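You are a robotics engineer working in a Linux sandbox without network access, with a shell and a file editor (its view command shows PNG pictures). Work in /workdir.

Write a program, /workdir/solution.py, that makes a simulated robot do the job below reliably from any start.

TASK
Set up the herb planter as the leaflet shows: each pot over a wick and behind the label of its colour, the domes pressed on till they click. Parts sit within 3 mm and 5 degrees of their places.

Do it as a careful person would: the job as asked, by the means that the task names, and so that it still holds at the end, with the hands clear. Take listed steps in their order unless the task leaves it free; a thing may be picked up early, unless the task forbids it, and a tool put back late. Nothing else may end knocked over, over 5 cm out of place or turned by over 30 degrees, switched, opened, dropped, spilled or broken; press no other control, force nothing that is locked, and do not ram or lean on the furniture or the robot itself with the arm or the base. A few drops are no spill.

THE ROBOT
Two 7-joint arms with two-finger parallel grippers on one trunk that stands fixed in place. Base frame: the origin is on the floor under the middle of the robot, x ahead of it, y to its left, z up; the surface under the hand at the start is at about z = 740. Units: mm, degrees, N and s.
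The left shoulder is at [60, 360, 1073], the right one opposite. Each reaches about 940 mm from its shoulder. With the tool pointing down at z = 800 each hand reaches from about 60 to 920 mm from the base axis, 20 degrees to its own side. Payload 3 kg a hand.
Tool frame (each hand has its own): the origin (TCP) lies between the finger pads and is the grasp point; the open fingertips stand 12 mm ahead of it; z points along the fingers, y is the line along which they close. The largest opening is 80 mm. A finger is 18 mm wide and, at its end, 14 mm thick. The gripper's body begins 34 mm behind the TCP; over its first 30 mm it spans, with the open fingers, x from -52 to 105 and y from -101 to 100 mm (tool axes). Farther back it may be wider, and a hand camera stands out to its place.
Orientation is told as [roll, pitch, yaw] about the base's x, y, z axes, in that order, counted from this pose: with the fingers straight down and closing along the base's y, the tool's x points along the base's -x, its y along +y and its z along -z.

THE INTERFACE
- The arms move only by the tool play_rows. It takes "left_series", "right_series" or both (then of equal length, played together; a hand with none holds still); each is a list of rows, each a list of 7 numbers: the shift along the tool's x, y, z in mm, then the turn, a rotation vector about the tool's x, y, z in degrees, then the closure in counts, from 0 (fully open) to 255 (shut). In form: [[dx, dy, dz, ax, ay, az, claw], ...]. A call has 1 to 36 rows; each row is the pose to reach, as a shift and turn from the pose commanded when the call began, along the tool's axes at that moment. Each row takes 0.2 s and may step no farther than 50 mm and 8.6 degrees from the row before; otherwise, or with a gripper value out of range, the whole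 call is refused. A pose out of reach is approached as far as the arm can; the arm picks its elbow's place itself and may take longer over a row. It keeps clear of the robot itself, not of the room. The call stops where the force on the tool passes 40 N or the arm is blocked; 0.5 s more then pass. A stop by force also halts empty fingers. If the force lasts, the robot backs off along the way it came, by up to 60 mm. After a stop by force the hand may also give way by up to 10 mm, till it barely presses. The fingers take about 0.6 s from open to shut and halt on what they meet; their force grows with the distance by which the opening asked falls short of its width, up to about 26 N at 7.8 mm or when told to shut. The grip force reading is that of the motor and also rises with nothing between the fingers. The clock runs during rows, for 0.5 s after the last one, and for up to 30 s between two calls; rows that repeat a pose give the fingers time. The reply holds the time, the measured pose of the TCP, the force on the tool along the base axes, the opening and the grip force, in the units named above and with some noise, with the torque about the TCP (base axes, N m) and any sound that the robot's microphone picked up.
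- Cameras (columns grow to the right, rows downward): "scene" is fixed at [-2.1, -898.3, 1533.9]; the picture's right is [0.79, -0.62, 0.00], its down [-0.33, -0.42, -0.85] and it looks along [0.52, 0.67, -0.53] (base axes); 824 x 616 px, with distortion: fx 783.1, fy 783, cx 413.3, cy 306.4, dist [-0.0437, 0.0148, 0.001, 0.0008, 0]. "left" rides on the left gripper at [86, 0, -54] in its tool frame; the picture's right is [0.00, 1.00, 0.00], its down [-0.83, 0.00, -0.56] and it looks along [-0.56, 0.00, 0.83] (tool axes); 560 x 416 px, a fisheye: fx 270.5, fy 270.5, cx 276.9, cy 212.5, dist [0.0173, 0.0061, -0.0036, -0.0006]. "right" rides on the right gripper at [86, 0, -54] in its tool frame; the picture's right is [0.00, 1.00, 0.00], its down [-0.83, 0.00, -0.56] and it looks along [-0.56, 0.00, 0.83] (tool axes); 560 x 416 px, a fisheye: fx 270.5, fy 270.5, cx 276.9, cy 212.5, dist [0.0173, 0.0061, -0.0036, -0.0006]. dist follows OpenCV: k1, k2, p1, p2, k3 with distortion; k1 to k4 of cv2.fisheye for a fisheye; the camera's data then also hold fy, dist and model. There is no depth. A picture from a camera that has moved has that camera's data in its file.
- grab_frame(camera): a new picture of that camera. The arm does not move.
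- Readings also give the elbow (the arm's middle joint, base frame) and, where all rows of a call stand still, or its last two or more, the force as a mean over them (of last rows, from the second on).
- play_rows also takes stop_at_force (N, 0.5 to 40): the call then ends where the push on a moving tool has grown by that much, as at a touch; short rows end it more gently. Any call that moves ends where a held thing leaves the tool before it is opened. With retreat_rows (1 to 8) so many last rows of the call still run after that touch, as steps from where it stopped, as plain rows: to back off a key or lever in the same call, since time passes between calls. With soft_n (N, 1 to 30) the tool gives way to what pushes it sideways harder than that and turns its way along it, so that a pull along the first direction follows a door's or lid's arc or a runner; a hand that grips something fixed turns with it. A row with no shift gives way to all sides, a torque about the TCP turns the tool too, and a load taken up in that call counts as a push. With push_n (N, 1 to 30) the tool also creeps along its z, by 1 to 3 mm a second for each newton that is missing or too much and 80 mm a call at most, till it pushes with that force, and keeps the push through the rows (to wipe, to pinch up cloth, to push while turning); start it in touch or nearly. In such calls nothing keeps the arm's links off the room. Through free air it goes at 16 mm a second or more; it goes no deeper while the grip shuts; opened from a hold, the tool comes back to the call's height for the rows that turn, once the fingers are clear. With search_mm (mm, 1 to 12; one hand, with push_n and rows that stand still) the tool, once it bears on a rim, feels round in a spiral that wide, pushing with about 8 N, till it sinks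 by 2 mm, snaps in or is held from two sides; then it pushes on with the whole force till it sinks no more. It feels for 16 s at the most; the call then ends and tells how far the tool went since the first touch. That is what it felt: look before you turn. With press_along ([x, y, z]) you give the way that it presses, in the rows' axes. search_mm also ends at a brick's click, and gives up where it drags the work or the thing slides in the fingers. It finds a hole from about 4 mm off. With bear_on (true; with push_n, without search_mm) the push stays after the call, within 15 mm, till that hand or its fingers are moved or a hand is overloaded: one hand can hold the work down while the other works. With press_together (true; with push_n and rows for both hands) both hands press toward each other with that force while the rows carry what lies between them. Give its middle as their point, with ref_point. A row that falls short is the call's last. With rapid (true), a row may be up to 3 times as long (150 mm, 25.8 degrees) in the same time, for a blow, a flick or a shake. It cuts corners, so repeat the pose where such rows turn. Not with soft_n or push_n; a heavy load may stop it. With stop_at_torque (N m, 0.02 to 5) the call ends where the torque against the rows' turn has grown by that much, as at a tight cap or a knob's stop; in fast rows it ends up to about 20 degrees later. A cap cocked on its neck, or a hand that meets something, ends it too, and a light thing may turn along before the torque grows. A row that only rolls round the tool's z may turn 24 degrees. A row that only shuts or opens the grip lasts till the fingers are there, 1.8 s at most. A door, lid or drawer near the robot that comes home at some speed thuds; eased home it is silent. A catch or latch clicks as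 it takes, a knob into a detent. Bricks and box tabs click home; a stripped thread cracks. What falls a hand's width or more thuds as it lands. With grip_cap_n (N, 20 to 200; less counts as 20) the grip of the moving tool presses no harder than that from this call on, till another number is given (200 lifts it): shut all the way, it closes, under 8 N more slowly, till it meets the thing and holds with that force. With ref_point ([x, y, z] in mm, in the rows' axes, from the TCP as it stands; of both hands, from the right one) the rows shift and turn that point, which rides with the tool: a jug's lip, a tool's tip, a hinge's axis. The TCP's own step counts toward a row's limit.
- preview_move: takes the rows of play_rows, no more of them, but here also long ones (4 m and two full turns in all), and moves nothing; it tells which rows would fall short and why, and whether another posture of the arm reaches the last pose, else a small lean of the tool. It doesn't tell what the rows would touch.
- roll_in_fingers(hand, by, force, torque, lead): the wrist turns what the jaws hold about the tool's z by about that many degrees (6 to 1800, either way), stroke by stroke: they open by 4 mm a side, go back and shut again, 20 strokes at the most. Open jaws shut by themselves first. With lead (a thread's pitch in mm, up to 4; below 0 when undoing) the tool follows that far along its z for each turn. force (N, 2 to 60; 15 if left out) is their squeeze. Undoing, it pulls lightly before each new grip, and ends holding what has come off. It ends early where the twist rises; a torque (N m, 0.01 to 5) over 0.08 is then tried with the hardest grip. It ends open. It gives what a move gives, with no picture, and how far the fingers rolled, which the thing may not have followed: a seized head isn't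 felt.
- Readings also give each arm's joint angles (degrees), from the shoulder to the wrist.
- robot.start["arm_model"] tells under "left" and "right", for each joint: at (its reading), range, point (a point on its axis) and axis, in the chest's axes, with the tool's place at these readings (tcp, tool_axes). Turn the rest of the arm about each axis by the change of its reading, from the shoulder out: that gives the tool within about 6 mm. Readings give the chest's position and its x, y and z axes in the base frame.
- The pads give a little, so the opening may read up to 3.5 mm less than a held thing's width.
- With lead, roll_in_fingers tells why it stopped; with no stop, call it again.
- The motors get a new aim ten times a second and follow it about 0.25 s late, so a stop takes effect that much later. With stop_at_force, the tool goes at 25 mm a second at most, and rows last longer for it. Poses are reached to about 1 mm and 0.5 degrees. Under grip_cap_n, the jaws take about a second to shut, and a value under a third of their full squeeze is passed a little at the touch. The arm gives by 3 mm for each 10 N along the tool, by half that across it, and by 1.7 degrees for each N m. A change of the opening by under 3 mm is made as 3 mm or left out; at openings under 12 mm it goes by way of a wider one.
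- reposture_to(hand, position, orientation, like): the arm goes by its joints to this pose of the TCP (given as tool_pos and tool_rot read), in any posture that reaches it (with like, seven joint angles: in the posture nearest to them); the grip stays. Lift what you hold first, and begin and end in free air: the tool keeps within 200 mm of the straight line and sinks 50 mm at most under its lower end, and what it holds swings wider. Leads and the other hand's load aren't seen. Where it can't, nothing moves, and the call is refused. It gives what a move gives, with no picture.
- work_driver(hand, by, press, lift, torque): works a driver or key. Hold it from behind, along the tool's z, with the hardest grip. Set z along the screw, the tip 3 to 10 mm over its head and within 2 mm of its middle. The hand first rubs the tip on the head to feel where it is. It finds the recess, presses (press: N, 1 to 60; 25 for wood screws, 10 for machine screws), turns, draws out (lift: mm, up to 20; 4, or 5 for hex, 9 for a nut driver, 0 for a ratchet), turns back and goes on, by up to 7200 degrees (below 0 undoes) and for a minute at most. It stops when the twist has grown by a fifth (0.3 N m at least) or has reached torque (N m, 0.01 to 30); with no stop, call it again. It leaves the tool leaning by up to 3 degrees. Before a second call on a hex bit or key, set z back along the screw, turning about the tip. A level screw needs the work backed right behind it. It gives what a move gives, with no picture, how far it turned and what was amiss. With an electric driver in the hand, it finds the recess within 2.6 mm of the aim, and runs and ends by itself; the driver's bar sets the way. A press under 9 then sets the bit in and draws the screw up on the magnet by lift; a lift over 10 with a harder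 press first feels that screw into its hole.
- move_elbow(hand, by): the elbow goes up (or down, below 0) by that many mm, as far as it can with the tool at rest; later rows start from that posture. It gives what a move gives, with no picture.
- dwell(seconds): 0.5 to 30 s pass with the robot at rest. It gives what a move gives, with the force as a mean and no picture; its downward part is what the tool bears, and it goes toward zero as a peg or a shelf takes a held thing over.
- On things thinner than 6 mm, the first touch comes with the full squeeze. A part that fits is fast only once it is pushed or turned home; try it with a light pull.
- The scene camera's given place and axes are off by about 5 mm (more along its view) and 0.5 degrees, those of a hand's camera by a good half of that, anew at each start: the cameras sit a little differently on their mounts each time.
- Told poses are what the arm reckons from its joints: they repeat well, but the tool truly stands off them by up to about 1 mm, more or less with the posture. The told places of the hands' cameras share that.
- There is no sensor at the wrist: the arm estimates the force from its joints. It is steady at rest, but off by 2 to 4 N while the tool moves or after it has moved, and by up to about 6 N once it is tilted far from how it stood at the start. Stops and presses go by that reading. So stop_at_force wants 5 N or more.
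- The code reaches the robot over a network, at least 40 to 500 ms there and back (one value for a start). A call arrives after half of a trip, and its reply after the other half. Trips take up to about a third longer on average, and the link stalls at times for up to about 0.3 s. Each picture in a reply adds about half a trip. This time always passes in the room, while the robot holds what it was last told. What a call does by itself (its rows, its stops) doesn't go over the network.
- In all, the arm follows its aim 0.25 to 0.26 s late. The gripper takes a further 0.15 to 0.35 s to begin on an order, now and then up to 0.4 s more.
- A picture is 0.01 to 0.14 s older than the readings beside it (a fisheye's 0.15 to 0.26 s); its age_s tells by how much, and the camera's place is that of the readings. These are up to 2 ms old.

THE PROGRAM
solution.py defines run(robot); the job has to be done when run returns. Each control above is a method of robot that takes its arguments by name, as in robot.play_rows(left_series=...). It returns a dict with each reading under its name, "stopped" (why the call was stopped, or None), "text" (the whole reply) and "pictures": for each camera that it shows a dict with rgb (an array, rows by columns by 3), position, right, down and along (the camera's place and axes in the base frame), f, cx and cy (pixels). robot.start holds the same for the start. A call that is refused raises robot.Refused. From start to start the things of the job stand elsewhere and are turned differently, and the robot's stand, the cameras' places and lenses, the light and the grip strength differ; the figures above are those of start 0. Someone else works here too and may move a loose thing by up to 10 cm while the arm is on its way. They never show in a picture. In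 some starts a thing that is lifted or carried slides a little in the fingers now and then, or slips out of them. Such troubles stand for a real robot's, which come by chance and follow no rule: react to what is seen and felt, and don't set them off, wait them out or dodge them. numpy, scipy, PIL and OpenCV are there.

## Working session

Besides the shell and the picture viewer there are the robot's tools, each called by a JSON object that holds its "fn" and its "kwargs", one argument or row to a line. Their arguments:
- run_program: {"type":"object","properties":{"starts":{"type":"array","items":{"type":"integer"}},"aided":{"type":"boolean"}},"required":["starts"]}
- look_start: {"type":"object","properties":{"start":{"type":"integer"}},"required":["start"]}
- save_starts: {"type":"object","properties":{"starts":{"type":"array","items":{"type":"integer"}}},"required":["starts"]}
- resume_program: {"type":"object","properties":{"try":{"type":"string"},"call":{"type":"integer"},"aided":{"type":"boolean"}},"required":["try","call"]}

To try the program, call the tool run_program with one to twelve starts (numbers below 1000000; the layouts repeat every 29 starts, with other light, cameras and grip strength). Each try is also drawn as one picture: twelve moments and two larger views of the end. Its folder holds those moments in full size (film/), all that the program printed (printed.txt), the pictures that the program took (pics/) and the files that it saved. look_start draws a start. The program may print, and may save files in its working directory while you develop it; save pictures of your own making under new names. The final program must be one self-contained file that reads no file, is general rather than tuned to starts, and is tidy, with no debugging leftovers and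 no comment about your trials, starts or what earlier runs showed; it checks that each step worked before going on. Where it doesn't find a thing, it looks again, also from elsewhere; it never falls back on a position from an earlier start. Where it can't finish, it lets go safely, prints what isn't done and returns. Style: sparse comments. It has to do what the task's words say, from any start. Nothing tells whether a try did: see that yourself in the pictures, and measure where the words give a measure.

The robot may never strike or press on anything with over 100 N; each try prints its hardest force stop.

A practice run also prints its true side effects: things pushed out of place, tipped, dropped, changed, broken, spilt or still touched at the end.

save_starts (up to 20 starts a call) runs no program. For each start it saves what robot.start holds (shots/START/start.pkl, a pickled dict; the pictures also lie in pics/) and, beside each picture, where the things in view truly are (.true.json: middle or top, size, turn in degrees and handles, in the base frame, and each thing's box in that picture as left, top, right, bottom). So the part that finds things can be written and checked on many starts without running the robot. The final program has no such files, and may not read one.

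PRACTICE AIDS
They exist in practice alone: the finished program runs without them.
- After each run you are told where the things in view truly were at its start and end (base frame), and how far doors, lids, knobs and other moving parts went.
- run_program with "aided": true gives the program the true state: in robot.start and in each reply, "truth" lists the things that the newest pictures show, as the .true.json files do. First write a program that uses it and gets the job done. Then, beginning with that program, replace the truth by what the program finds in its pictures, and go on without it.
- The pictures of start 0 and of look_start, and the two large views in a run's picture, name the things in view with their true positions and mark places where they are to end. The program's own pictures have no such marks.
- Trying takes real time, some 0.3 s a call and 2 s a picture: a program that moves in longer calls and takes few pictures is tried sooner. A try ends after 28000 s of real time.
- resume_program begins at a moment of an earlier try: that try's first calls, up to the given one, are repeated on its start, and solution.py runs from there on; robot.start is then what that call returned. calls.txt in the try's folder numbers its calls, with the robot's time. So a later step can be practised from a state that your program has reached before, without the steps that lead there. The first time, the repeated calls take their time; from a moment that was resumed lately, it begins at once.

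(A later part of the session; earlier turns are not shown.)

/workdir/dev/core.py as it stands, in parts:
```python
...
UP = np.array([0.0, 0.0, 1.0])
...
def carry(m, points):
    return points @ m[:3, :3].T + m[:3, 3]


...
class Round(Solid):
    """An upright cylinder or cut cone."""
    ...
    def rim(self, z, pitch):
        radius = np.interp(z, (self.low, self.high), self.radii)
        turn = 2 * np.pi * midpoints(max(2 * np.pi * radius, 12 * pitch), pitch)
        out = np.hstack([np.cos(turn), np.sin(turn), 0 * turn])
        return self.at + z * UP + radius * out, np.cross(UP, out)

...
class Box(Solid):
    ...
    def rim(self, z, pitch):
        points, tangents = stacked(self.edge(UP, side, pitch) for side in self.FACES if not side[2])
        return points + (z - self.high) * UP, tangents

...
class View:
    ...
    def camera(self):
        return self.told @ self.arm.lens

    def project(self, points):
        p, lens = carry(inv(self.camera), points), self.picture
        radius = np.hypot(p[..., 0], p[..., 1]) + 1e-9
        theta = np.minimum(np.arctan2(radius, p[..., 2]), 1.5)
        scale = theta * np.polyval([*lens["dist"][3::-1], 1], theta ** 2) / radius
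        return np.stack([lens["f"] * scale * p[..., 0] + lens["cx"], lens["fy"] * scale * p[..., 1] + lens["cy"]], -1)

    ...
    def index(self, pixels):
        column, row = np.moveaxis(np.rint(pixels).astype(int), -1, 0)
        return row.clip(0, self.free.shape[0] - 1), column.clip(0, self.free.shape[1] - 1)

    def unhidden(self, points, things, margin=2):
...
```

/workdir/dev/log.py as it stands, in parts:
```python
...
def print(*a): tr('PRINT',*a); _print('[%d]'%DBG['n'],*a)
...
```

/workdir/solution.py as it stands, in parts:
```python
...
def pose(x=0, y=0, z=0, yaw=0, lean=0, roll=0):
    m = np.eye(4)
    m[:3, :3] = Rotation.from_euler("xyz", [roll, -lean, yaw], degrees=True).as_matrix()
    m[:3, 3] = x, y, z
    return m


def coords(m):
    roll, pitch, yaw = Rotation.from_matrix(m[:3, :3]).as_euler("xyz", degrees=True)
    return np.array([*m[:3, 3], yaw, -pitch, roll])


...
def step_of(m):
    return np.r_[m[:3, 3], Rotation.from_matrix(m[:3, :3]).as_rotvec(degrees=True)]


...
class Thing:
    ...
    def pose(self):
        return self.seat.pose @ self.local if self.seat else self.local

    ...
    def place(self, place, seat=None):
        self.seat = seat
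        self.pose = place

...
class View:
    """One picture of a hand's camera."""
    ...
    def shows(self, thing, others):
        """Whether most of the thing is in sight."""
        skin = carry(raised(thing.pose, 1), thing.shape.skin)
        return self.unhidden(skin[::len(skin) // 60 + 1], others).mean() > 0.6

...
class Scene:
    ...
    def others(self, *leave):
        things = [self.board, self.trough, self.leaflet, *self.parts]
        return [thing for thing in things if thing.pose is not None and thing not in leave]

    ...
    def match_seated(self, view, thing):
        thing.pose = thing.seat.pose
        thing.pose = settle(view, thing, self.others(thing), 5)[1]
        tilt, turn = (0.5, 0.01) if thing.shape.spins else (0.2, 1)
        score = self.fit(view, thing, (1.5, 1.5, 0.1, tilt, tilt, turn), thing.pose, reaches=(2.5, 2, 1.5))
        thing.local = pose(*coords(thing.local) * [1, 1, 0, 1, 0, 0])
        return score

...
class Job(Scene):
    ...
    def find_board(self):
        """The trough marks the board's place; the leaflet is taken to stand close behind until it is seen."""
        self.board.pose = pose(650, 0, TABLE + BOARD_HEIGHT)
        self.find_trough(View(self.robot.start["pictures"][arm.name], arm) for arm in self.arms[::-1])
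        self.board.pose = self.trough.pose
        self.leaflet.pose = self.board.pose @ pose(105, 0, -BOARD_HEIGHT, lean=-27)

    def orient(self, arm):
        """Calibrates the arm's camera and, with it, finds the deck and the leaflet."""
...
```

```bash
cd /workdir; cat dev/src/10_model.py; ls dev
```

```text
"""Sets up the herb planter in the leaflet's order: wicks, deck, pots, domes, labels, float.

Lengths are in mm, angles in degrees. Poses are 4 x 4 matrices. A hand's frame lies along
the base's axes when its fingers point down; a thing's frame has its origin at its foot.
"""
from contextlib import suppress
from dataclasses import dataclass, replace
from itertools import chain, pairwise, product

import cv2
import numpy as np
from numpy.linalg import inv, norm
from scipy.ndimage import gaussian_filter1d
from scipy.optimize import least_squares
from scipy.spatial.transform import Rotation

UP = np.array([0.0, 0.0, 1.0])


# ---------------------------------------------------------------- poses and solids

def pose(x=0, y=0, z=0, yaw=0, lean=0, roll=0):
    m = np.eye(4)
    m[:3, :3] = Rotation.from_euler("xyz", [roll, -lean, yaw], degrees=True).as_matrix()
    m[:3, 3] = x, y, z
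    return m


def coords(m):
    roll, pitch, yaw = Rotation.from_matrix(m[:3, :3]).as_euler("xyz", degrees=True)
    return np.array([*m[:3, 3], yaw, -pitch, roll])


def nudge(step):
    """The pose made of a shift and a rotation vector."""
    m = pose(*step[:3])
    m[:3, :3] = Rotation.from_rotvec(step[3:], degrees=True).as_matrix()
    return m


def step_of(m):
    return np.r_[m[:3, 3], Rotation.from_matrix(m[:3, :3]).as_rotvec(degrees=True)]


def carry(m, points):
    return points @ m[:3, :3].T + m[:3, 3]


def raised(m, height):
    return pose(z=height) @ m


def angle(a, b):
    return np.degrees(np.arccos(np.clip(a @ b, -1, 1)))


def spread(low, high, pitch):
    return np.linspace(low, high, int(np.ceil((high - low) / pitch)) + 1)


def midpoints(length, pitch):
    count = max(2, int(length / pitch))
    return (np.arange(count)[:, None] + 0.5) / count


def stacked(pairs):
    return [np.vstack(column) for column in zip(*pairs)]


class Solid:
    """Solids with a tone are matched in pictures, "plain" ones only hide, "glass" ones do neither."""

    def distance(self, points):
        result = self.bulk(points)
        for cut in self.cuts:
            result = np.maximum(result, -cut.bulk(points))
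        return result

    def edges(self, eye, pitch):
        """Points on the edges seen from eye, with tangents that have the solid on their left."""
        found = self.outline(eye, pitch)
        for cut in self.cuts if eye[2] > self.high else ():
            points, tangents = cut.rim(self.high, pitch)
            found.append((points, -tangents))
        return stacked(found)


class Round(Solid):
    """An upright cylinder or cut cone."""

    def __init__(self, radius, low, high, tone=None, top=None, at=(0, 0), cuts=()):
        self.radii, self.at = (radius, top or radius), np.array([*at, 0.0])
        self.low, self.high, self.tone, self.cuts = low, high, tone, cuts

    def bulk(self, p):
        radius = np.interp(p[..., 2], (self.low, self.high), self.radii)
        side = np.hypot(p[..., 0] - self.at[0], p[..., 1] - self.at[1]) - radius
        end = np.maximum(self.low - p[..., 2], p[..., 2] - self.high)
        return np.where((side > 0) & (end > 0), np.hypot(side, end), np.maximum(side, end))

    def rim(self, z, pitch):
        radius = np.interp(z, (self.low, self.high), self.radii)
        turn = 2 * np.pi * midpoints(max(2 * np.pi * radius, 12 * pitch), pitch)
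        out = np.hstack([np.cos(turn), np.sin(turn), 0 * turn])
        return self.at + z * UP + radius * out, np.cross(UP, out)

    def skin(self, pitch):
        return np.vstack([self.rim(z, pitch)[0] for z in spread(self.low, self.high, pitch)])

    def outline(self, eye, pitch):
        slope = (self.radii[1] - self.radii[0]) / (self.high - self.low)
        found = []
        for z, facing in ((self.low, -1), (self.high, 1)):
            points, tangents = self.rim(z, pitch)
            cap = np.sign(facing * (eye[2] - z))
            keep = cap * ((eye - points) * (np.cross(tangents, UP) - slope * UP)).sum(1) < 0
            found.append((points[keep], cap * facing * tangents[keep]))
        sight = eye - self.at
        ratio = (self.radii[0] + slope * (sight[2] - self.low)) / (norm(sight[:2]) + 1e-9)
        for way in (-1, 1) if abs(ratio) < 1 else ():
            turn = np.arctan2(sight[1], sight[0]) + way * np.arccos(ratio)
            out = np.array([np.cos(turn), np.sin(turn), 0])
            run = (self.high - self.low) * (UP + slope * out)
            points = self.at + self.low * UP + self.radii[0] * out + midpoints(norm(run), pitch) * run
            found.append((points, np.tile(way * run / norm(run), (len(points), 1))))
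        return found


class Box(Solid):
    """Each of x, y and z is a pair of bounds or half a width."""
    FACES = np.vstack([np.eye(3), -np.eye(3)])

    def __init__(self, x, y, z, tone=None, cuts=()):
        self.bounds = np.array([b if np.ndim(b) else (-b, b) for b in (x, y, z)], float)
        self.middle, self.half = self.bounds.mean(1), np.ptp(self.bounds, axis=1) / 2
        self.high, self.tone, self.cuts = self.bounds[2, 1], tone, cuts

    def bulk(self, p):
        out = np.abs(p - self.middle) - self.half
        return norm(np.maximum(out, 0), axis=-1) + np.minimum(out.max(-1), 0)

    def skin(self, pitch):
        grid = np.stack(np.meshgrid(*(spread(*b, pitch) for b in self.bounds)), -1).reshape(-1, 3)
        return grid[self.bulk(grid) > -1e-6]

    def edge(self, seen, hidden, pitch):
        along = np.cross(seen, hidden)
        run = (np.abs(along) @ self.half) * along
        points = self.middle + (seen + hidden) * self.half + (2 * midpoints(2 * norm(run), pitch) - 1) * run
        return points, np.tile(along, (len(points), 1))

    def rim(self, z, pitch):
        points, tangents = stacked(self.edge(UP, side, pitch) for side in self.FACES if not side[2])
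        return points + (z - self.high) * UP, tangents

    def outline(self, eye, pitch):
        seen = self.FACES @ (eye - self.middle) > np.abs(self.FACES) @ self.half
        return [self.edge(a, b, pitch) for a in self.FACES[seen] for b in self.FACES[~seen] if not a @ b]


@dataclass
class Grip:
    point: tuple
    width: float      # opening while it holds
    play: float = 11  # how much wider it is on approach

    @property
    def opening(self):
        return self.width + self.play


@dataclass
class Shape:
    solids: list
    grip: Grip = None        # while it stands; its top has to stay on the pads, clear of their rear edge
    grips: tuple = ()        # after a fall, the preferred one first
    tilts: tuple = ()        # how it may lie after a fall, the steadiest way first
    spins: bool = False      # round about its z
    stands: float = None     # the tilt up to which it comes to stand when let go
    twin: np.ndarray = None  # a turn that leaves it as it was
    least: float = 0.42      # the least match of its edges at which it counts as seen

    def __post_init__(self):
        self.skin = np.vstack([solid.skin(8) for solid in self.solids])
        self.hull = Box(*np.stack([self.skin.min(0), self.skin.max(0)], 1))

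    def distance(self, points, through=None):
        return np.min([solid.distance(points) for solid in self.solids if solid.tone != through], 0)


@dataclass(eq=False)
class Thing:
    kind: str
    shape: Shape
    colour: str = ""
    seat: "Seat" = None
    local: np.ndarray = None  # its pose in its seat, or in the base frame; none while it is lost

    def __str__(self):
        return f"{self.colour} {self.kind}".strip()

    @property
    def pose(self):
        return self.seat.pose @ self.local if self.seat else self.local

    @pose.setter
    def pose(self, place):
        self.local = inv(self.seat.pose) @ place if self.seat else place

    def place(self, place, seat=None):
        self.seat = seat
        self.pose = place

    def at(self, place):
        return replace(self, seat=None, local=place)

    @property
    def middle(self):
        return carry(self.pose, self.shape.hull.middle)

    @property
    def foot(self):
        return carry(self.pose, self.shape.skin)[:, 2].min()

    @property
    def tilt(self):
        return angle(self.pose[:3, 2], UP)

    @property
    def upright(self):
        return self.tilt < 5.7

    def distance(self, points, horizon, through=None):
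        local = carry(inv(self.pose), points)
        near = (np.abs(local - self.shape.hull.middle) < self.shape.hull.half + horizon).all(-1)
        result = np.full(near.shape, float(horizon))
        if near.any():
            result[near] = np.minimum(self.shape.distance(local[near], through), horizon)
        return result


@dataclass(eq=False)
class Seat:
    kind: str
    base: Thing
    offset: np.ndarray
    depth: float = 0  # how far a part enters it; none for a bare spot
    colour: str = ""

    def __str__(self):
        return f"{self.kind} of the {self.colour} row" if self.colour else self.kind

    @property
    def pose(self):
        return self.base.pose @ self.offset

    def takes(self, part):
        return part.kind == self.kind and part.colour in ("", self.colour)


# ---------------------------------------------------------------- the kit

STEPS = "wick", "deck", "pot", "dome", "label", "float"
TABLE = 740
ROWS = {"orange": 95, "blue": 20, "yellow": -55}
ROW_X, SLOT_X, FLOAT_AT = 15, -38, (15, -116)
BOARD_HEIGHT, RIM_HEIGHT, DECK_HEIGHT, LIP_HEIGHT = 11, 60, 14.8, 6.9
WICK_HOLDERS = [(35, y) for y in (205, 267, 329)]
LABEL_HOLDERS = [(35, y) for y in (-200, -272, -344)]
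FLOAT_HOLDER = (-60, -320)


def slot(x, y):
    return Box((x - 2.3, x + 2.3), (y - 7.6, y + 7.6), (-20, 99))


BOARD = Shape([Box((-220, 80), 400, (-BOARD_HEIGHT, 0), "plain")]
              + [Round(10, 0, 18, "pale", at=at, cuts=[Round(5.4, 0, 99, at=at)]) for at in WICK_HOLDERS]
              + [Box((x - 8, x + 8), (y - 20, y + 20), (0, 25), "pale", [slot(x, y)]) for x, y in LABEL_HOLDERS]
              + [Round(11.4, 0, 25, "pale", at=FLOAT_HOLDER, cuts=[Round(6.5, 0, 99, at=FLOAT_HOLDER)])])
TROUGH = Shape([Box(54.7, 144.7, (3.5, RIM_HEIGHT - 0.4), "white", [Box(50.2, 140.4, (5, 99))])]
               + [Round(10.6, 5, 22.2, "green", at=(ROW_X, y)) for y in ROWS.values()])
LEAFLET = Shape([Box((0, 0.2), 210, (0, 297), "white"), Box((-0.2, 0), (-190, -3), (12, 83), "oak"),
                 Box((1, 170), 210, (0, 297), "glass")])
DECK_CUTS = ([Round(26.3, -20, 99, at=(ROW_X, y)) for y in ROWS.values()] + [Round(6.5, -20, 99, at=FLOAT_AT)]
             + [slot(SLOT_X, y) for y in ROWS.values()])
DECK = Shape([Box(54.8, 144.8, (LIP_HEIGHT + 0.3, DECK_HEIGHT), "oak", DECK_CUTS),
              Box(50, 140, (0, LIP_HEIGHT), "plain", DECK_CUTS)],
             Grip((ROW_X, -17.5, 18), 22, 12), [Grip((ROW_X, y, 18), 22) for y in (-17.5, 57.5)],
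             (35, 50), stands=0, least=0.55)
WICK = Shape([Round(5, 1.2, 53.8, "white"), Round(3, 0, 55, "glass")],
             Grip((0, 0, 51.5), 9.5, 20), [Grip((0, 0, z), 9.5) for z in (49, 34)],
             (90, 68), True, twin=pose(z=55, lean=180), least=0.55)
POTS = {colour: Shape([Round(19.8, 0, 42, colour, top=25), Round(28.9, 42, 58, colour),
                       Round(23.8, 58, 64, colour, top=22.5, cuts=[Round(20.2, 63, 99)]), Round(16, 64, 86, "plain")],
                      Grip((0, 0, 59), 57, 15), [Grip((0, 0, 59), 57), Grip((0, 0, 50), 57), Grip((0, 0, 22), 46)],
                      (78,), True, 18)
        for colour in ROWS}
DOME = Shape([Round(28.2, 0.5, 1.7, "moss", cuts=[Round(23.4, -9, 99)]), Round(27, 0, 30, "glass"),
              Round(27, 30, 44, "glass", top=14), Round(6.7, 44.5, 57.7, "green")],
             Grip((0, 0, 59), 13, 23), [Grip((0, 0, 59), 13), Grip((0, 0, 20), 51)], (133, 90), True, 35, least=0.31)
LABELS = {colour: Shape([Box(1.8, y, z, colour) for y, z in ((17.8, (22, 46)), (6.7, (6, 22)), (2.2, (0, 6)))],
                        Grip((0, 0, 44.5), 35.5, 15),
                        [Grip((0, 0, 41), 35.5), Grip((0, 0, 34), 35.5), Grip((0, 0, 9), 13.5)],
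                        (90, 60, 120), twin=pose(yaw=180)) for colour in ROWS}
FLOAT = Shape([Round(6.1, 2, 50, "pale"), Round(10.8, 50, 64, "green"), Round(3.3, 64, 80.6, "red"),
               Round(3, 0, 82, "glass")],
              Grip((0, 0, 66.5), 21, 17), [Grip((0, 0, 66.5), 21), Grip((0, 0, 37), 11.5), Grip((0, 0, 20), 11.5)],
              (84,), True)


def hand_boxes(opening):
    """The fingers, then the gripper's body, its camera and the wrist, in the hand's frame."""
    inner = opening / 2
    fingers = [Box(9, sorted((way * (inner + near), way * (inner + far))), z)
               for way in (-1, 1) for near, far, z in ((0, 14, (-12, 8)), (0, 20, (8, 21)), (4, 26, (21, 34)))]
    return fingers + [Box(19, 102, (34, 60)), Box(28, 102, (60, 100)), Box((19, 53), 21, (45, 88)),
                      Box((-111, -75), 14, (47, 86)), Box((-75, -28), 8, (62, 86)), Box(48, 48, (100, 250))]


def hand_skin(opening):
    boxes = hand_boxes(opening)
    return np.vstack([box.skin(pitch) for box, pitch in zip(boxes, [7] * 6 + [9, 16, 11, 10, 16, 32])])
a.txt
aid.py
b.txt
ba.py
build.py
calib0.py
cam.py
chk.py
col.py
core.py
d1.py
d2.py
d3.py
draw.py
drop.py
e1.py
e10.py
e11.py
e2.py
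e20.py
e21.py
e22.py
e23.py
e24.py
e25.py
e26.py
e27.py
e28.py
e29.py
e3.py
e30.py
e31.py
e31_0.pkl
e31_1.pkl
e4.py
e5.py
e6.py
e7.py
e8.py
e9.py
edit.py
ev.py
falls.pkl
lib0.py
log.py
mkfall.py
o.png
p1.py
p2.py
p3.py
p4.py
p5.py
prof.py
prof2.py
prof3.py
rel.py
solution_017.py
solution_020.py
solution_033.py
src
src_v1
src_v2
src_v3
src_v4
sv.py
tfall.py
tplan.py
tplan2.py
tr.sh
truth.py
tv1.py
tv2.py
tv3.py
tvis.py
x.py
x1.py
x2.py
x3.py
x4.pkl
x4.py
x5.pkl
x5.py
x6.py
x7.py
x8.py
```

```bash
cd /workdir; cmp solution.py dev/solution_033.py && echo same; cat dev/x3.py | head -30; cat runs/033_start3034/pics/038_left.json | head -60; ls runs/033_start3034/pics | grep -v png | head -5; ls shots | head -80 | tr '\n' ' '; cat dev/src/30_arm.py
```

```text
same
from tplan import *
import warnings; warnings.simplefilter('ignore')
def state(n,xy,yaw):
    S=setup(n)
    for s in S.seats:
        if s.kind!='float' and not(s.kind=='label' and s.colour=='blue'):
            p=S.candidates(s)[0]; p.place(s.pose,s); S.pressed.add(s)
    p=[p for p in S.parts if p.kind=='label' and p.colour=='blue'][0]
    p.place(pose(*xy,751,yaw)@resting(p.shape,90)); seat=[s for s in S.seats if s.kind=='label' and s.colour=='blue'][0]
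    return S,p,seat
if __name__=='__main__':
  for yaw in (-63,117):
    S,p,seat=state(0,(770,-226),yaw); t0=time.time()
    print(yaw,p.pose[:3,2].round(2),'pickable',[(q.arm.name,q.cost,q.grip.point) for q in S.plans(p,p.pose,p.pose)],'move',next(S.moves([seat]),None) is not None,time.time()-t0)
    sh=next(S.strokes(p,seat),None); print(sh and (sh.arm.name,coords(sh.hand).round(),sh.shift.round(),sh.sink),time.time()-t0)
{"position": [577.5, 335.9, 907.5], "right": [-0.0132, 0.9999, 0.0005], "down": [0.8257, 0.0107, 0.5641], "along": [0.5639, 0.0078, -0.8258], "f": 270.5, "cx": 276.9, "cy": 212.5, "fy": 270.5, "dist": [0.0173, 0.0061, -0.0036, -0.0006], "model": "fisheye", "age_s": 0.22}000_left.json
000_right.json
000_scene.json
004_left.json
007_left.json
0 1 10 1003 101 11 12 12345 123456 13 14 15 16 17 18 19 2 20 21 22 23 24 25 257 26 27 271828 28 3 31415 35 4 4242 5 500001 6 64 654321 7 7777 777777 8 888888 9 93 99991 999999 

# ---------------------------------------------------------------- moving the arms

class Trouble(Exception):
    """A step did not work; it may be tried anew."""


class Surprise(Trouble):
    """A thing is not where it was seen before."""


class Arm:
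    TOOL_AXES = np.array([-1, 1, -1] * 2)
    REACH = 704

    def __init__(self, robot, name):
        self.robot, self.name = robot, name
        self.side = 1 if name == "left" else -1
        self.shoulder = np.add(robot.start["chest position"], [60, 360 * self.side, 0])
        self.opening = 80
        self.lens = np.eye(4)
        self.set_white(robot.start["pictures"][name]["rgb"][-20:-4, 200:-200])  # the gripper's housing
        self.load = self.hold = self.width = None
        self.clicked = self.slipped = False
        self.misses = []  # poses at which a step went wrong
        self.read(robot.start)
        self.aim = self.pose

    def read(self, reply):
        roll, pitch, yaw = reply[self.name + "_tool_rot"]
        self.pose = pose(*reply[self.name + "_tool_pos"], yaw, -pitch, roll)
        self.gap = reply[self.name + "_opening"]
        self.stopped = reply["stopped"] or ""
        self.slipped |= "left the tool" in self.stopped
        self.clicked |= any(sound in str(reply.get("heard")) for sound in ("snap", "click"))

    def set_white(self, pixels):
        white = np.median(pixels.reshape(-1, 3), 0) + 1
        self.balance = white.mean() / white

    @property
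    def holds(self):
        return self.load is not None and not self.slipped and abs(self.gap - self.width) < 4

    def wrist(self, m):
        flange = m[:3, 3] + 207 * m[:3, 2]
        inward = (self.shoulder - flange) @ m[:3, :2] @ m[:3, :2].T
        return flange + 88 * inward / norm(inward)

    def stretch(self, m):
        return norm(self.wrist(m) - self.shoulder)

    def drawn_in(self, m, margin=0):
        """The pose, shifted towards the shoulder as far as it takes to reach it."""
        while self.stretch(m) > self.REACH - margin:
            m = pose(*0.005 * (self.shoulder - m[:3, 3])[:2]) @ m
        return m

    def bearing(self, m):
        return np.degrees(np.arctan2(*(m[:3, 3] - self.shoulder)[1::-1]))

    def twist(self, m):
        """The hand's yaw against the arm's bearing, within the wrist's travel."""
        middle = -45 * self.side
        return (np.degrees(np.arctan2(-m[0, 1], m[1, 1])) - self.bearing(m) - middle + 180) % 360 + middle - 180

    def between(self, start, goal, pace, turn=7):
        """Evenly spaced poses after start, up to goal, that turn the way the wrist can."""
        a, b = coords(start), coords(goal)
        for c, m in ((a, start), (b, goal)):
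            c[3] += 360 * round((self.bearing(m) + self.twist(m) - c[3]) / 360)
        count = int(max(norm((b - a)[:3]) / pace, norm((b - a)[3:]) / turn)) + 1
        return [pose(*(a + (b - a) * k / count)) for k in range(1, count + 1)]

    def rows(self, path):
        claw = round((80 - self.opening) * 255 / 80)
        return {self.name + "_series": [[*map(float, step_of(inv(self.aim) @ m) * self.TOOL_AXES), claw] for m in path]}

    def play(self, path, touch=None):
        """Follows the path, up to a touch of that force if one is given; tells whether it ran to its end."""
        options = {"stop_at_force": touch} if touch else {}
        for k in range(0, len(path), 22):
            leg = path[k:k + 22]
            try:
                self.read(self.robot.play_rows(**self.rows(leg), **options))
            except self.robot.Refused as refusal:
                raise Trouble(f"a move was refused ({refusal})") from refusal
            miss = np.zeros(6) if touch else step_of(inv(leg[-1]) @ self.pose)
            if self.stopped or norm(miss[:3]) > 6 or norm(miss[3:]) > 3:
                self.aim = self.pose
                return False
            # Rows count from the pose last commanded, which is only known through the readings.
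            self.aim = leg[-1] @ nudge(0.6 * miss)
        return True

    def go(self, goal, pace=40, touch=None):
        return self.play(self.between(self.aim, goal, pace) + [goal], touch)

    def set_opening(self, opening):
        self.opening = opening
        self.play([self.aim] * 3, touch=40)
```

```bash
cd /workdir/dev; cat tplan.py | head -30; cat > w1.py <<'E'
import sys, json, glob, importlib.util, warnings, pickle, types
warnings.simplefilter('ignore')
import numpy as np, cv2
spec=importlib.util.spec_from_file_location('sol',sys.argv[1] if len(sys.argv)>1 and sys.argv[1].endswith('.py') else '/workdir/solution.py'); sol=importlib.util.module_from_spec(spec); sys.modules['sol']=sol; spec.loader.exec_module(sol)
globals().update({k:v for k,v in vars(sol).items() if not k.startswith('__')})
S0=pickle.load(open('/workdir/shots/0/start.pkl','rb'))
def campose(j):
    c=pose(*j['position']); c[:3,:3]=np.array([j['right'],j['down'],j['along']]).T; return c
def hand0(name):
    r,p,y=S0[name+'_tool_rot']; return pose(*S0[name+'_tool_pos'],y,-p,r)
MOUNT={n:inv(campose(S0['pictures'][n]))@hand0(n) for n in ('left','right')}
def load(path):
    j=json.load(open(path+'.json')); j['rgb']=cv2.imread(path+'.png')[...,::-1].copy(); return j
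def job(run):
    st=dict(S0); st['pictures']={n:load(f'{run}/pics/000_{n}') for n in ('left','right')}
    for n in ('left','right'):
        c=coords(campose(st['pictures'][n])@MOUNT[n]); st[n+'_tool_pos']=c[:3]; st[n+'_tool_rot']=[c[5],-c[4],c[3]]
    J=Job(types.SimpleNamespace(start=st))
    names=sorted(p[:-4] for p in glob.glob(f'{run}/pics/*.png') if '000_' not in p)
    it=iter(names)
    def look_from(arm,*a,**k):
        p=next(it); assert arm.name in p,(p,arm.name); return view(J,p,80)
    J.look_from=look_from
    J.find_board()
    for arm in J.arms: J.orient(arm)
    return J,list(it)
def view(J,p,gap=30):
    j=load(p); arm=J.arms['right' in p.split('/')[-1]]; arm.pose=campose(j)@MOUNT[arm.name]; arm.gap=gap
    return View(j,arm)
if __name__=='__main__':
    J,rest=job('/workdir/runs/033_start3034')
    print(coords(J.trough.pose).round(1),coords(J.board.pose).round(1),step_of(J.arms[0].lens).round(2))
    w=J.parts[0]
    for p in rest[:28]:
        v=view(J,p); out=[]
        for s in J.holders[:3]+J.seats[:3]:
            w.place(s.pose,s)
            out.append('%.2f'%J.match_seated(v,w) if v.shows(w,J.others(w)) else '(%.2f)'%J.match_seated(v,w))
        print(p.split('/')[-1],*['%7s'%o for o in out])
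E
python3 w1.py
```

```text
from ev import *
import sys
def truth_of(n):
    tr=json.load(open(glob.glob(f'/workdir/shots/{n}/pics/*scene*.true.json')[0])); tr=tr if isinstance(tr,list) else tr[[k for k in tr if isinstance(tr[k],list)][0]]
    return [t for t in map(truth_thing,tr) if t]
def setup(n):
    r=R(); r.start=pickle.load(open(f'/workdir/shots/{n}/start.pkl','rb')); S=Job(r); TS=truth_of(n)
    T=[t for t in TS if t.kind=='trough'][0].pose.copy(); T[2,3]=751; S.board.pose=T; S.trough.pose=T; S.leaflet.pose=T@(pose(162,22,-11,-9.5,-27) if n==6 else pose(135,0,-11,lean=-27))
    for p in S.parts:
        c=[t for t in TS if t.kind==p.kind and t.colour==p.colour]
        if not c: print(n,'missing',p); continue
        t=c[0]; TS.remove(t); m=t.pose
        if t.upright and p.kind not in('wick','label'): m=pose(*m[:2,3],751-11*(t.middle[2]-t.shape.hull.middle[2]<746),coords(m)[3])
        seat=next((s for s in S.holders if s.kind==p.kind and norm(s.pose[:2,3]-m[:2,3])<4),None)
        p.place(seat.pose if seat else m,seat)
    return S
def simulate(S,n,kinds=STEPS,loud=12):
    out=[]; worst=0; t0=time.time()
    for kind in kinds:
        for _ in range(10):
            seats=[s for s in S.seats if s.kind==kind and not S.done(s)]
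            if not seats: break
            part,plan,target=next(S.moves(seats),(None,None,None))
            if not part: out.append(f'NO PLAN {kind}'); break
            l0=coords(levelled(part)@plan.hand)[4]; l1=coords(plan.goal@plan.hand)[4]; up=part.upright
            part.place(target.pose if target.depth else plan.goal,target if target.depth else None); worst=max(worst,plan.cost)
            if part.pose[2,2]>.7: part.pose=pose(*part.pose[:2,3],part.pose[2,3] if target.depth else 751,coords(part.pose)[3] if not part.shape.spins else 0)
            d=f'{part} {plan.arm.name[0]} c{plan.cost:.0f} z{plan.grip.point[2]} {l0:.0f}/{l1:.0f}'
            if target in seats and target.takes(part):
                S.pressed.add(target)
[6.398e+02 5.600e+00 7.510e+02 7.000e-01 0.000e+00 0.000e+00] [6.398e+02 5.600e+00 7.510e+02 7.000e-01 0.000e+00 0.000e+00] [-0.13 -1.31 -2.25 -0.42 -0.25  0.24]
026_right  (0.91)    0.53    0.60    0.34    0.39    0.54
030_left    0.79    0.52    0.45    0.39    0.38    0.30
034_right  (0.00)  (0.00)  (0.00)    0.19    0.48    0.38
038_left    0.78    0.62    0.69  (0.00)  (0.00)  (0.00)
042_left    0.89    0.77    0.57  (0.00)  (0.00)  (0.00)
048_left    0.91    0.82    0.10  (0.00)  (0.00)  (0.00)
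050_left  (0.00)  (0.00)  (0.00)    0.28    0.25    0.36
053_left  (0.00)  (0.00)  (0.00)    0.48    0.24  (0.31)
060_left  (0.00)  (0.00)  (0.00)    0.63    0.25    0.33
063_left    0.59    0.55    0.15  (0.00)    0.30    0.24
069_left    0.29    0.49    0.16  (0.46)    0.49    0.31
071_left    0.14  (0.00)  (0.00)    0.86    0.29    0.40
073_left  (0.06)  (0.00)  (0.00)    0.81    0.51    0.30
081_left    0.08  (0.00)  (0.00)    0.90    0.83    0.31
085_right    0.31    0.94    0.27    0.76    0.67    0.33
089_left    0.29    0.45    0.19  (0.00)  (0.00)  (0.35)
092_left    0.11    0.49    0.13    0.81    0.80    0.32
094_left    0.10    0.55    0.17  (0.00)  (0.56)    0.39
097_left    0.27    0.49    0.11  (0.00)  (0.00)    0.40
100_left    0.09    0.60    0.13    0.84    0.86    0.28
102_left    0.24    0.70    0.17  (0.00)  (0.00)  (0.43)
108_left    0.27    0.12    0.10  (0.00)  (0.58)    0.42
110_left    0.15    0.11  (0.00)    0.79    0.91    0.30
113_left    0.12  (0.16)  (0.00)    0.72    0.83    0.42
119_left    0.15    0.12  (0.00)    0.84    0.87    0.84
123_right    0.12    0.17  (0.00)    0.85    0.76    0.98
125_right  (0.00)  (0.22)  (0.11)  (0.00)  (0.00)  (0.00)
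127_right  (0.00)  (0.00)  (0.00)  (0.00)  (0.00)  (0.00)
```

```bash
cd /workdir/dev; nproc; ls ../runs | tr '\n' ' '; cat > w2.py <<'E'
from w1 import *
from multiprocessing import Pool
def one(run):
    try: J,rest=job(run)
    except Exception as e: return run,repr(e)
    w=J.parts[0]; rows=[]; J.deck.place(None)
    for p in rest[:34]:
        v=view(J,p)
        for k,s in enumerate(J.holders[:3]+J.seats[:3]):
            w.place(s.pose,s)
            if not v.shows(w,J.others(w)): continue
            mouth=carry(s.pose,np.array([[0,0,s.depth]]))
            seen=v.unhidden(mouth+[0,0,1],J.others(w))[0]
            sc=J.match_seated(v,w)
            sh=v.shade.mean(2)
            m=sh[v.index(v.project(mouth))][0]
            ring=np.median(sh[v.index(v.project(carry(s.pose,Round(20,0,1).rim(0,4)[0])))])
            body=np.median(sh[v.index(v.project(carry(w.pose,np.outer(range(30,54,3),UP))))])
            px=v.project(mouth)[0]; top=v.project(carry(w.pose,55*UP)); c=np.int32((px+top)/2); r=int(max(20,norm(px-top)*.9))
            pad=cv2.copyMakeBorder(v.picture['rgb'],200,200,200,200,0); crop=cv2.resize(pad[c[1]+200-r:c[1]+200+r,c[0]+200-r:c[0]+200+r],(96,96))
            rows.append(dict(run=run.split('/')[-1],pic=p.split('/')[-1],k=k,score=sc,ring=m-ring,body=m-body,seen=seen,dist=norm(mouth-v.camera[:3,3]),crop=crop))
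    return run,rows
if __name__=='__main__':
    runs=[r for r in sorted(glob.glob('/workdir/runs/0*')) if r.split('/')[-1][:3] in('016','017','018','019','020','021','022','023','024','025','026','027','032','033') and len(glob.glob(r+'/pics/*.png'))>60]
    allr=[]
    with Pool(4) as P:
        for run,rows in P.imap(one,runs):
            print(run,rows if isinstance(rows,str) else len(rows),flush=True)
            if not isinstance(rows,str): allr+=rows
    pickle.dump(allr,open('w2.pkl','wb'))
E
OMP_NUM_THREADS=1 timeout 560 python3 w2.py
```

```text
2
003_start5 004_start5 005_start3 005_start5 006_start5 007_start0 007_start10 007_start11 007_start2 007_start21 007_start25 007_start6 007_start9 008_start0 009_start34 009_start39 011_start6 012_start122 012_start31 012_start53 012_start63 013_start30 013_start32 013_start36 013_start37 014_start40 014_start41 014_start43 014_start44 015_start45 015_start46 015_start47 016_start151 016_start48 016_start60 016_start68 017_start1015 017_start1025 017_start1028 017_start1040 018_start204 018_start207 018_start211 018_start215 019_start204 019_start207 019_start211 020_start3016 020_start3019 020_start3022 020_start3025 020_start3028 021_start3022 022_start3022 023_start3022 024_start3022 025_start3022 026_start3022 027_start3022 028_start3022 029_start3022 030_start3022 031_start3022 032_start232 032_start236 032_start240 033_start3031 033_start3034 033_start3037 033_start3040 033_start3043 033_start3051 /workdir/runs/016_start151 104
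/workdir/runs/016_start48 104
/workdir/runs/016_start60 101
/workdir/runs/016_start68 114
/workdir/runs/017_start1015 116
/workdir/runs/017_start1025 103
/workdir/runs/017_start1028 110
/workdir/runs/017_start1040 114
/workdir/runs/018_start204 142
/workdir/runs/018_start211 137
/workdir/runs/018_start215 111
/workdir/runs/019_start204 152
/workdir/runs/019_start207 113
/workdir/runs/019_start211 144
/workdir/runs/020_start3016 116
/workdir/runs/020_start3019 120
/workdir/runs/020_start3022 101
/workdir/runs/020_start3025 113
/workdir/runs/020_start3028 103
/workdir/runs/032_start232 116
/workdir/runs/032_start236 103
/workdir/runs/032_start240 115
/workdir/runs/033_start3031 103
/workdir/runs/033_start3034 120
/workdir/runs/033_start3037 110
/workdir/runs/033_start3040 114
/workdir/runs/033_start3043 115
/workdir/runs/033_start3051 108
```

```bash
cd /workdir/dev; cat > w3.py <<'E'
import pickle, numpy as np, cv2
R=[r for r in pickle.load(open('w2.pkl','rb')) if r['run'][:3] not in('018','019')]
im=np.full((700,1400,3),255,np.uint8)
for col,key in enumerate(('ring','body')):
    for r in R:
        x=int(col*700+50+r['score']*600); y=int(150-r[key]*280)
        c=((200,0,0) if r['k']<3 else (0,140,0)) if r['seen'] else (180,180,180)
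        cv2.circle(im,(x,y),2 if r['dist']<300 else 3,c,-1 if r['dist']<300 else 1)
    for s in np.arange(0,1.01,.1): cv2.putText(im,'%.1f'%s,(int(col*700+40+s*600),690),0,.4,(0,0,0))
    for s in np.arange(-1.8,.5,.2): cv2.putText(im,'%.1f'%s,(col*700,int(150-s*280)),0,.4,(0,0,0))
cv2.imwrite('/tmp/a.png',im[...,::-1])
E
python3 w3.py
```

```text
(no output)
```

View /tmp/a.png

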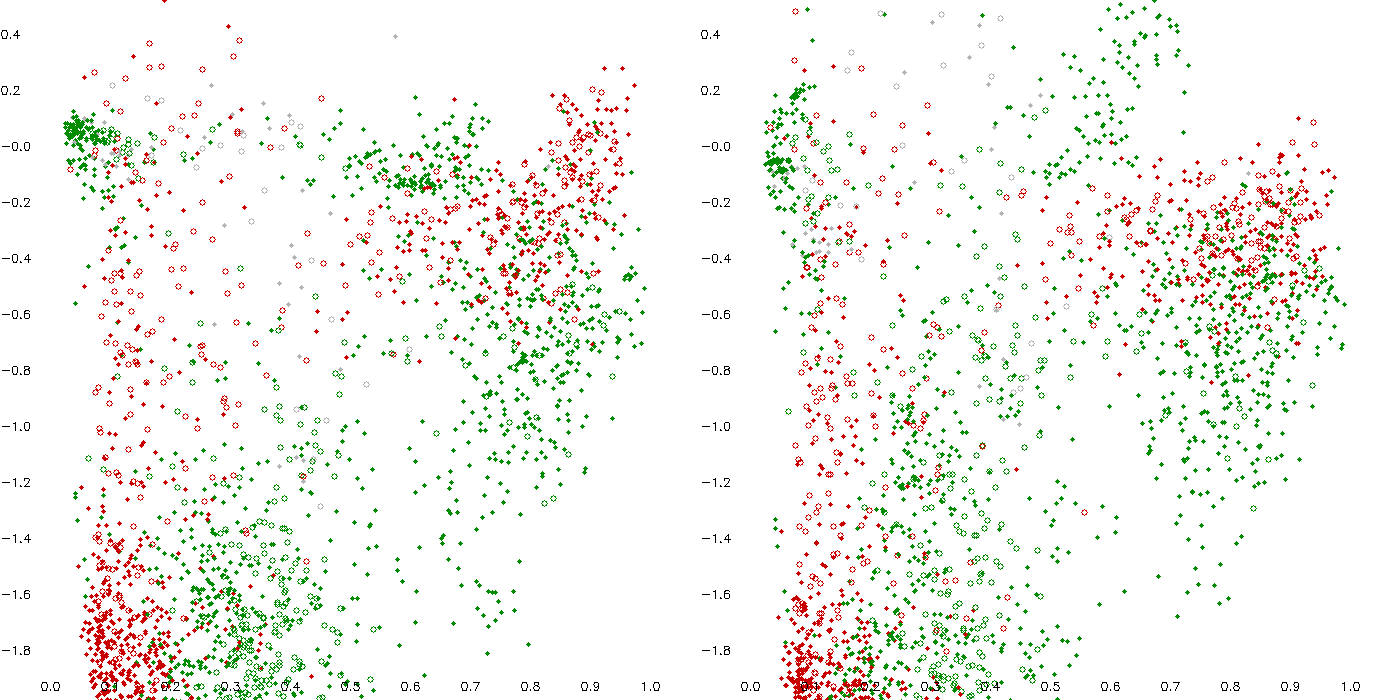

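```bash
cd /workdir/dev; cat > w4.py <<'E'
import pickle, numpy as np, cv2, sys
R=[r for r in pickle.load(open('w2.pkl','rb')) if r['run'][:3] not in('018','019')]
def sheet(rs,name):
    rs=sorted(rs,key=lambda r:r['score']); n=16; rows=(len(rs)+n-1)//n
    im=np.zeros((rows*122,n*98,3),np.uint8)
    for k,r in enumerate(rs):
        x,y=k%n*98,k//n*122; im[y:y+96,x:x+96]=r['crop']
        cv2.putText(im,'%.2f %.1f d%d'%(r['score'],r['body'],r['dist']/10),(x,y+106),0,.34,(255,255,0)); cv2.putText(im,r['run'][9:]+' '+r['pic'][:5]+' %d'%r['k'],(x,y+118),0,.34,(200,200,200))
    cv2.imwrite(name,im[...,::-1]); print(len(rs))
sheet([r for r in R if r['k']<3 and .27<r['score']<.62],'/tmp/a.png')
first={}
for r in R:
    first.setdefault(r['run'],[]); 
    if r['pic'] not in first[r['run']]: first[r['run']].append(r['pic'])
sheet([r for r in R if r['k']>=3 and .46<r['score']<.68 and int(r['pic'][:3])<100],'/tmp/b.png')
E
python3 w4.py
```

```text
105
84
```

View /tmp/a.png

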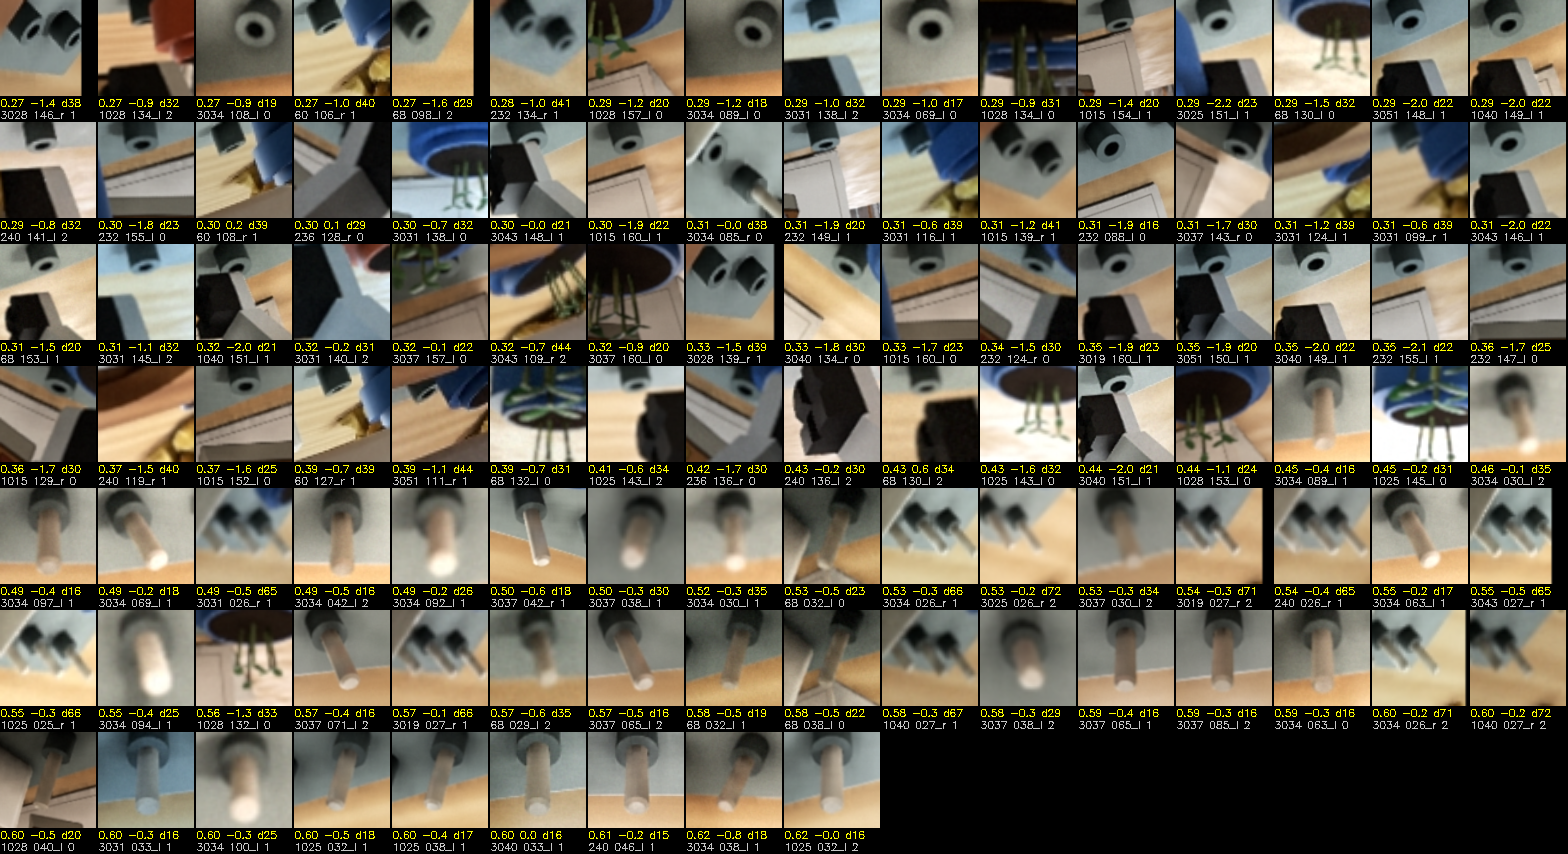

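View /tmp/b.png

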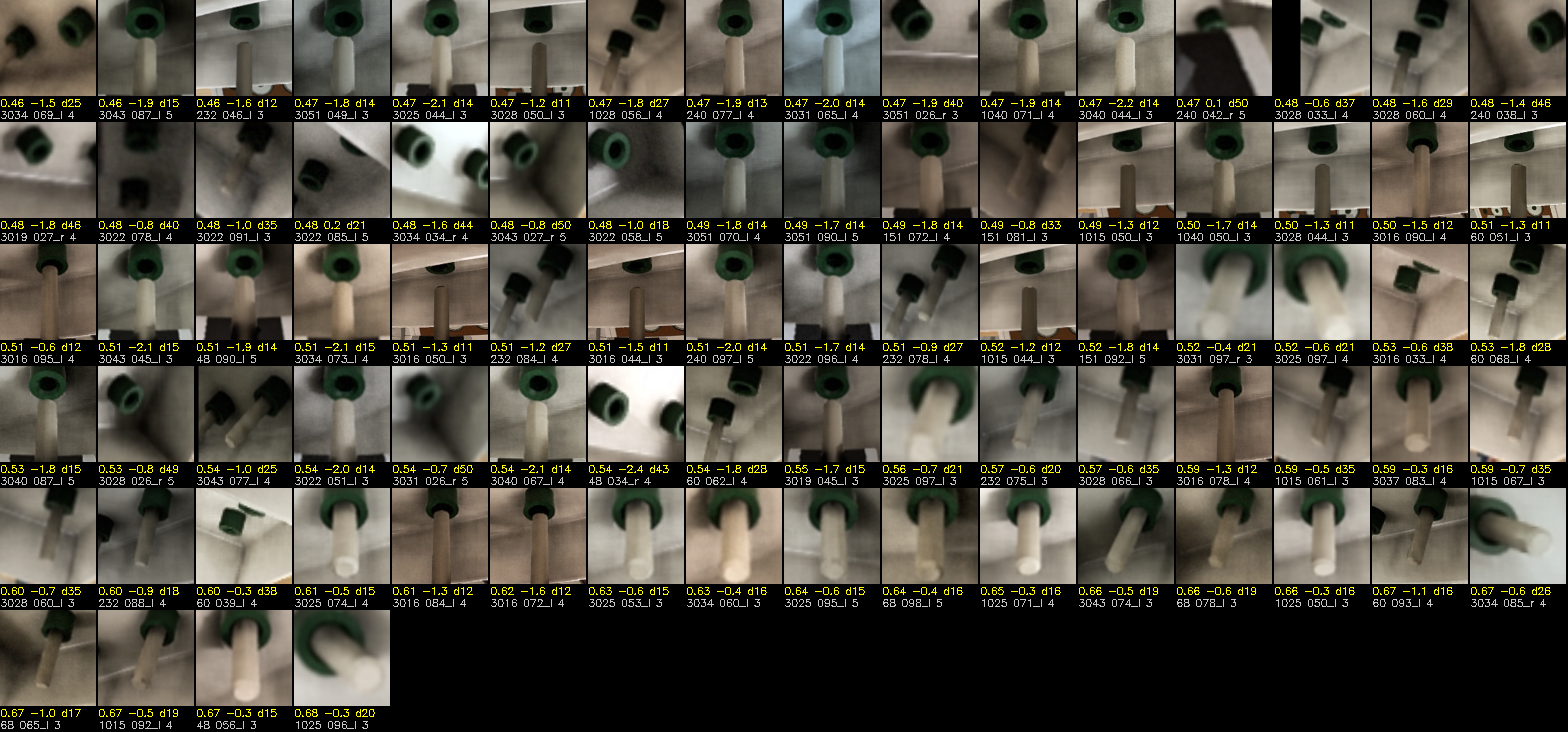

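```bash
cd /workdir/dev; cat > w5.py <<'E'
from w4 import *
sheet([r for r in R if .33<r['score']<.56 and r['body']>-.8 and r['seen'] and int(r['pic'][:3])<112],'/tmp/a.png')
E
python3 w5.py
```

```text
105
84
59
```

View /tmp/a.png

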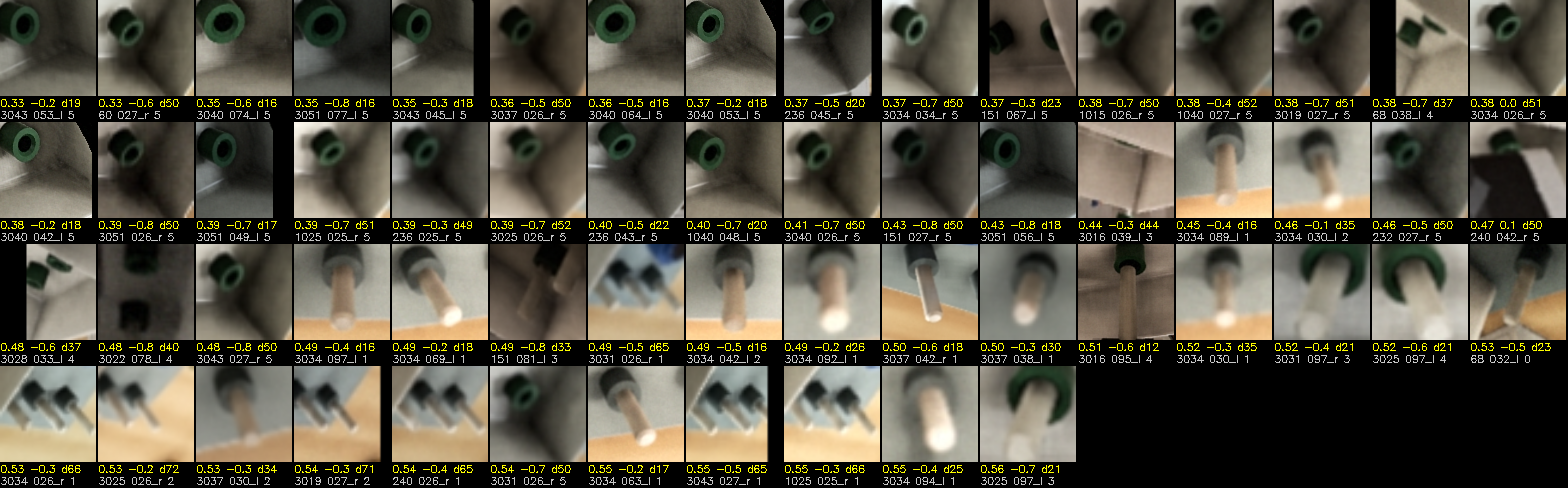

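```bash
cd /workdir/dev; cat > w5.py <<'E'
from w4 import *
sheet([r for r in R if .27<r['score']<.56 and r['ring']>-.8 and r['seen'] and int(r['pic'][:3])<112 and r['dist']<370],'/tmp/a.png')
for r in R:
    if r['k']<3 and r['score']>.45 and r['ring']<-.6: print(r['run'],r['pic'],r['k'],'%.2f %.2f'%(r['score'],r['ring']))
E
python3 w5.py
```

```text
105
84
23
016_start68 029_left 2 0.57 -0.73
020_start3016 033_left 2 0.78 -0.69
020_start3019 089_left 0 0.79 -0.63
020_start3028 060_left 1 0.79 -0.62
032_start232 031_left 2 0.87 -0.60
032_start236 040_right 2 0.83 -0.62
032_start236 056_left 2 0.90 -0.70
033_start3034 038_left 1 0.62 -0.76
033_start3034 038_left 2 0.68 -0.67
033_start3034 042_left 1 0.77 -0.61
033_start3034 042_left 2 0.49 -0.74
033_start3034 097_left 1 0.49 -0.61
```

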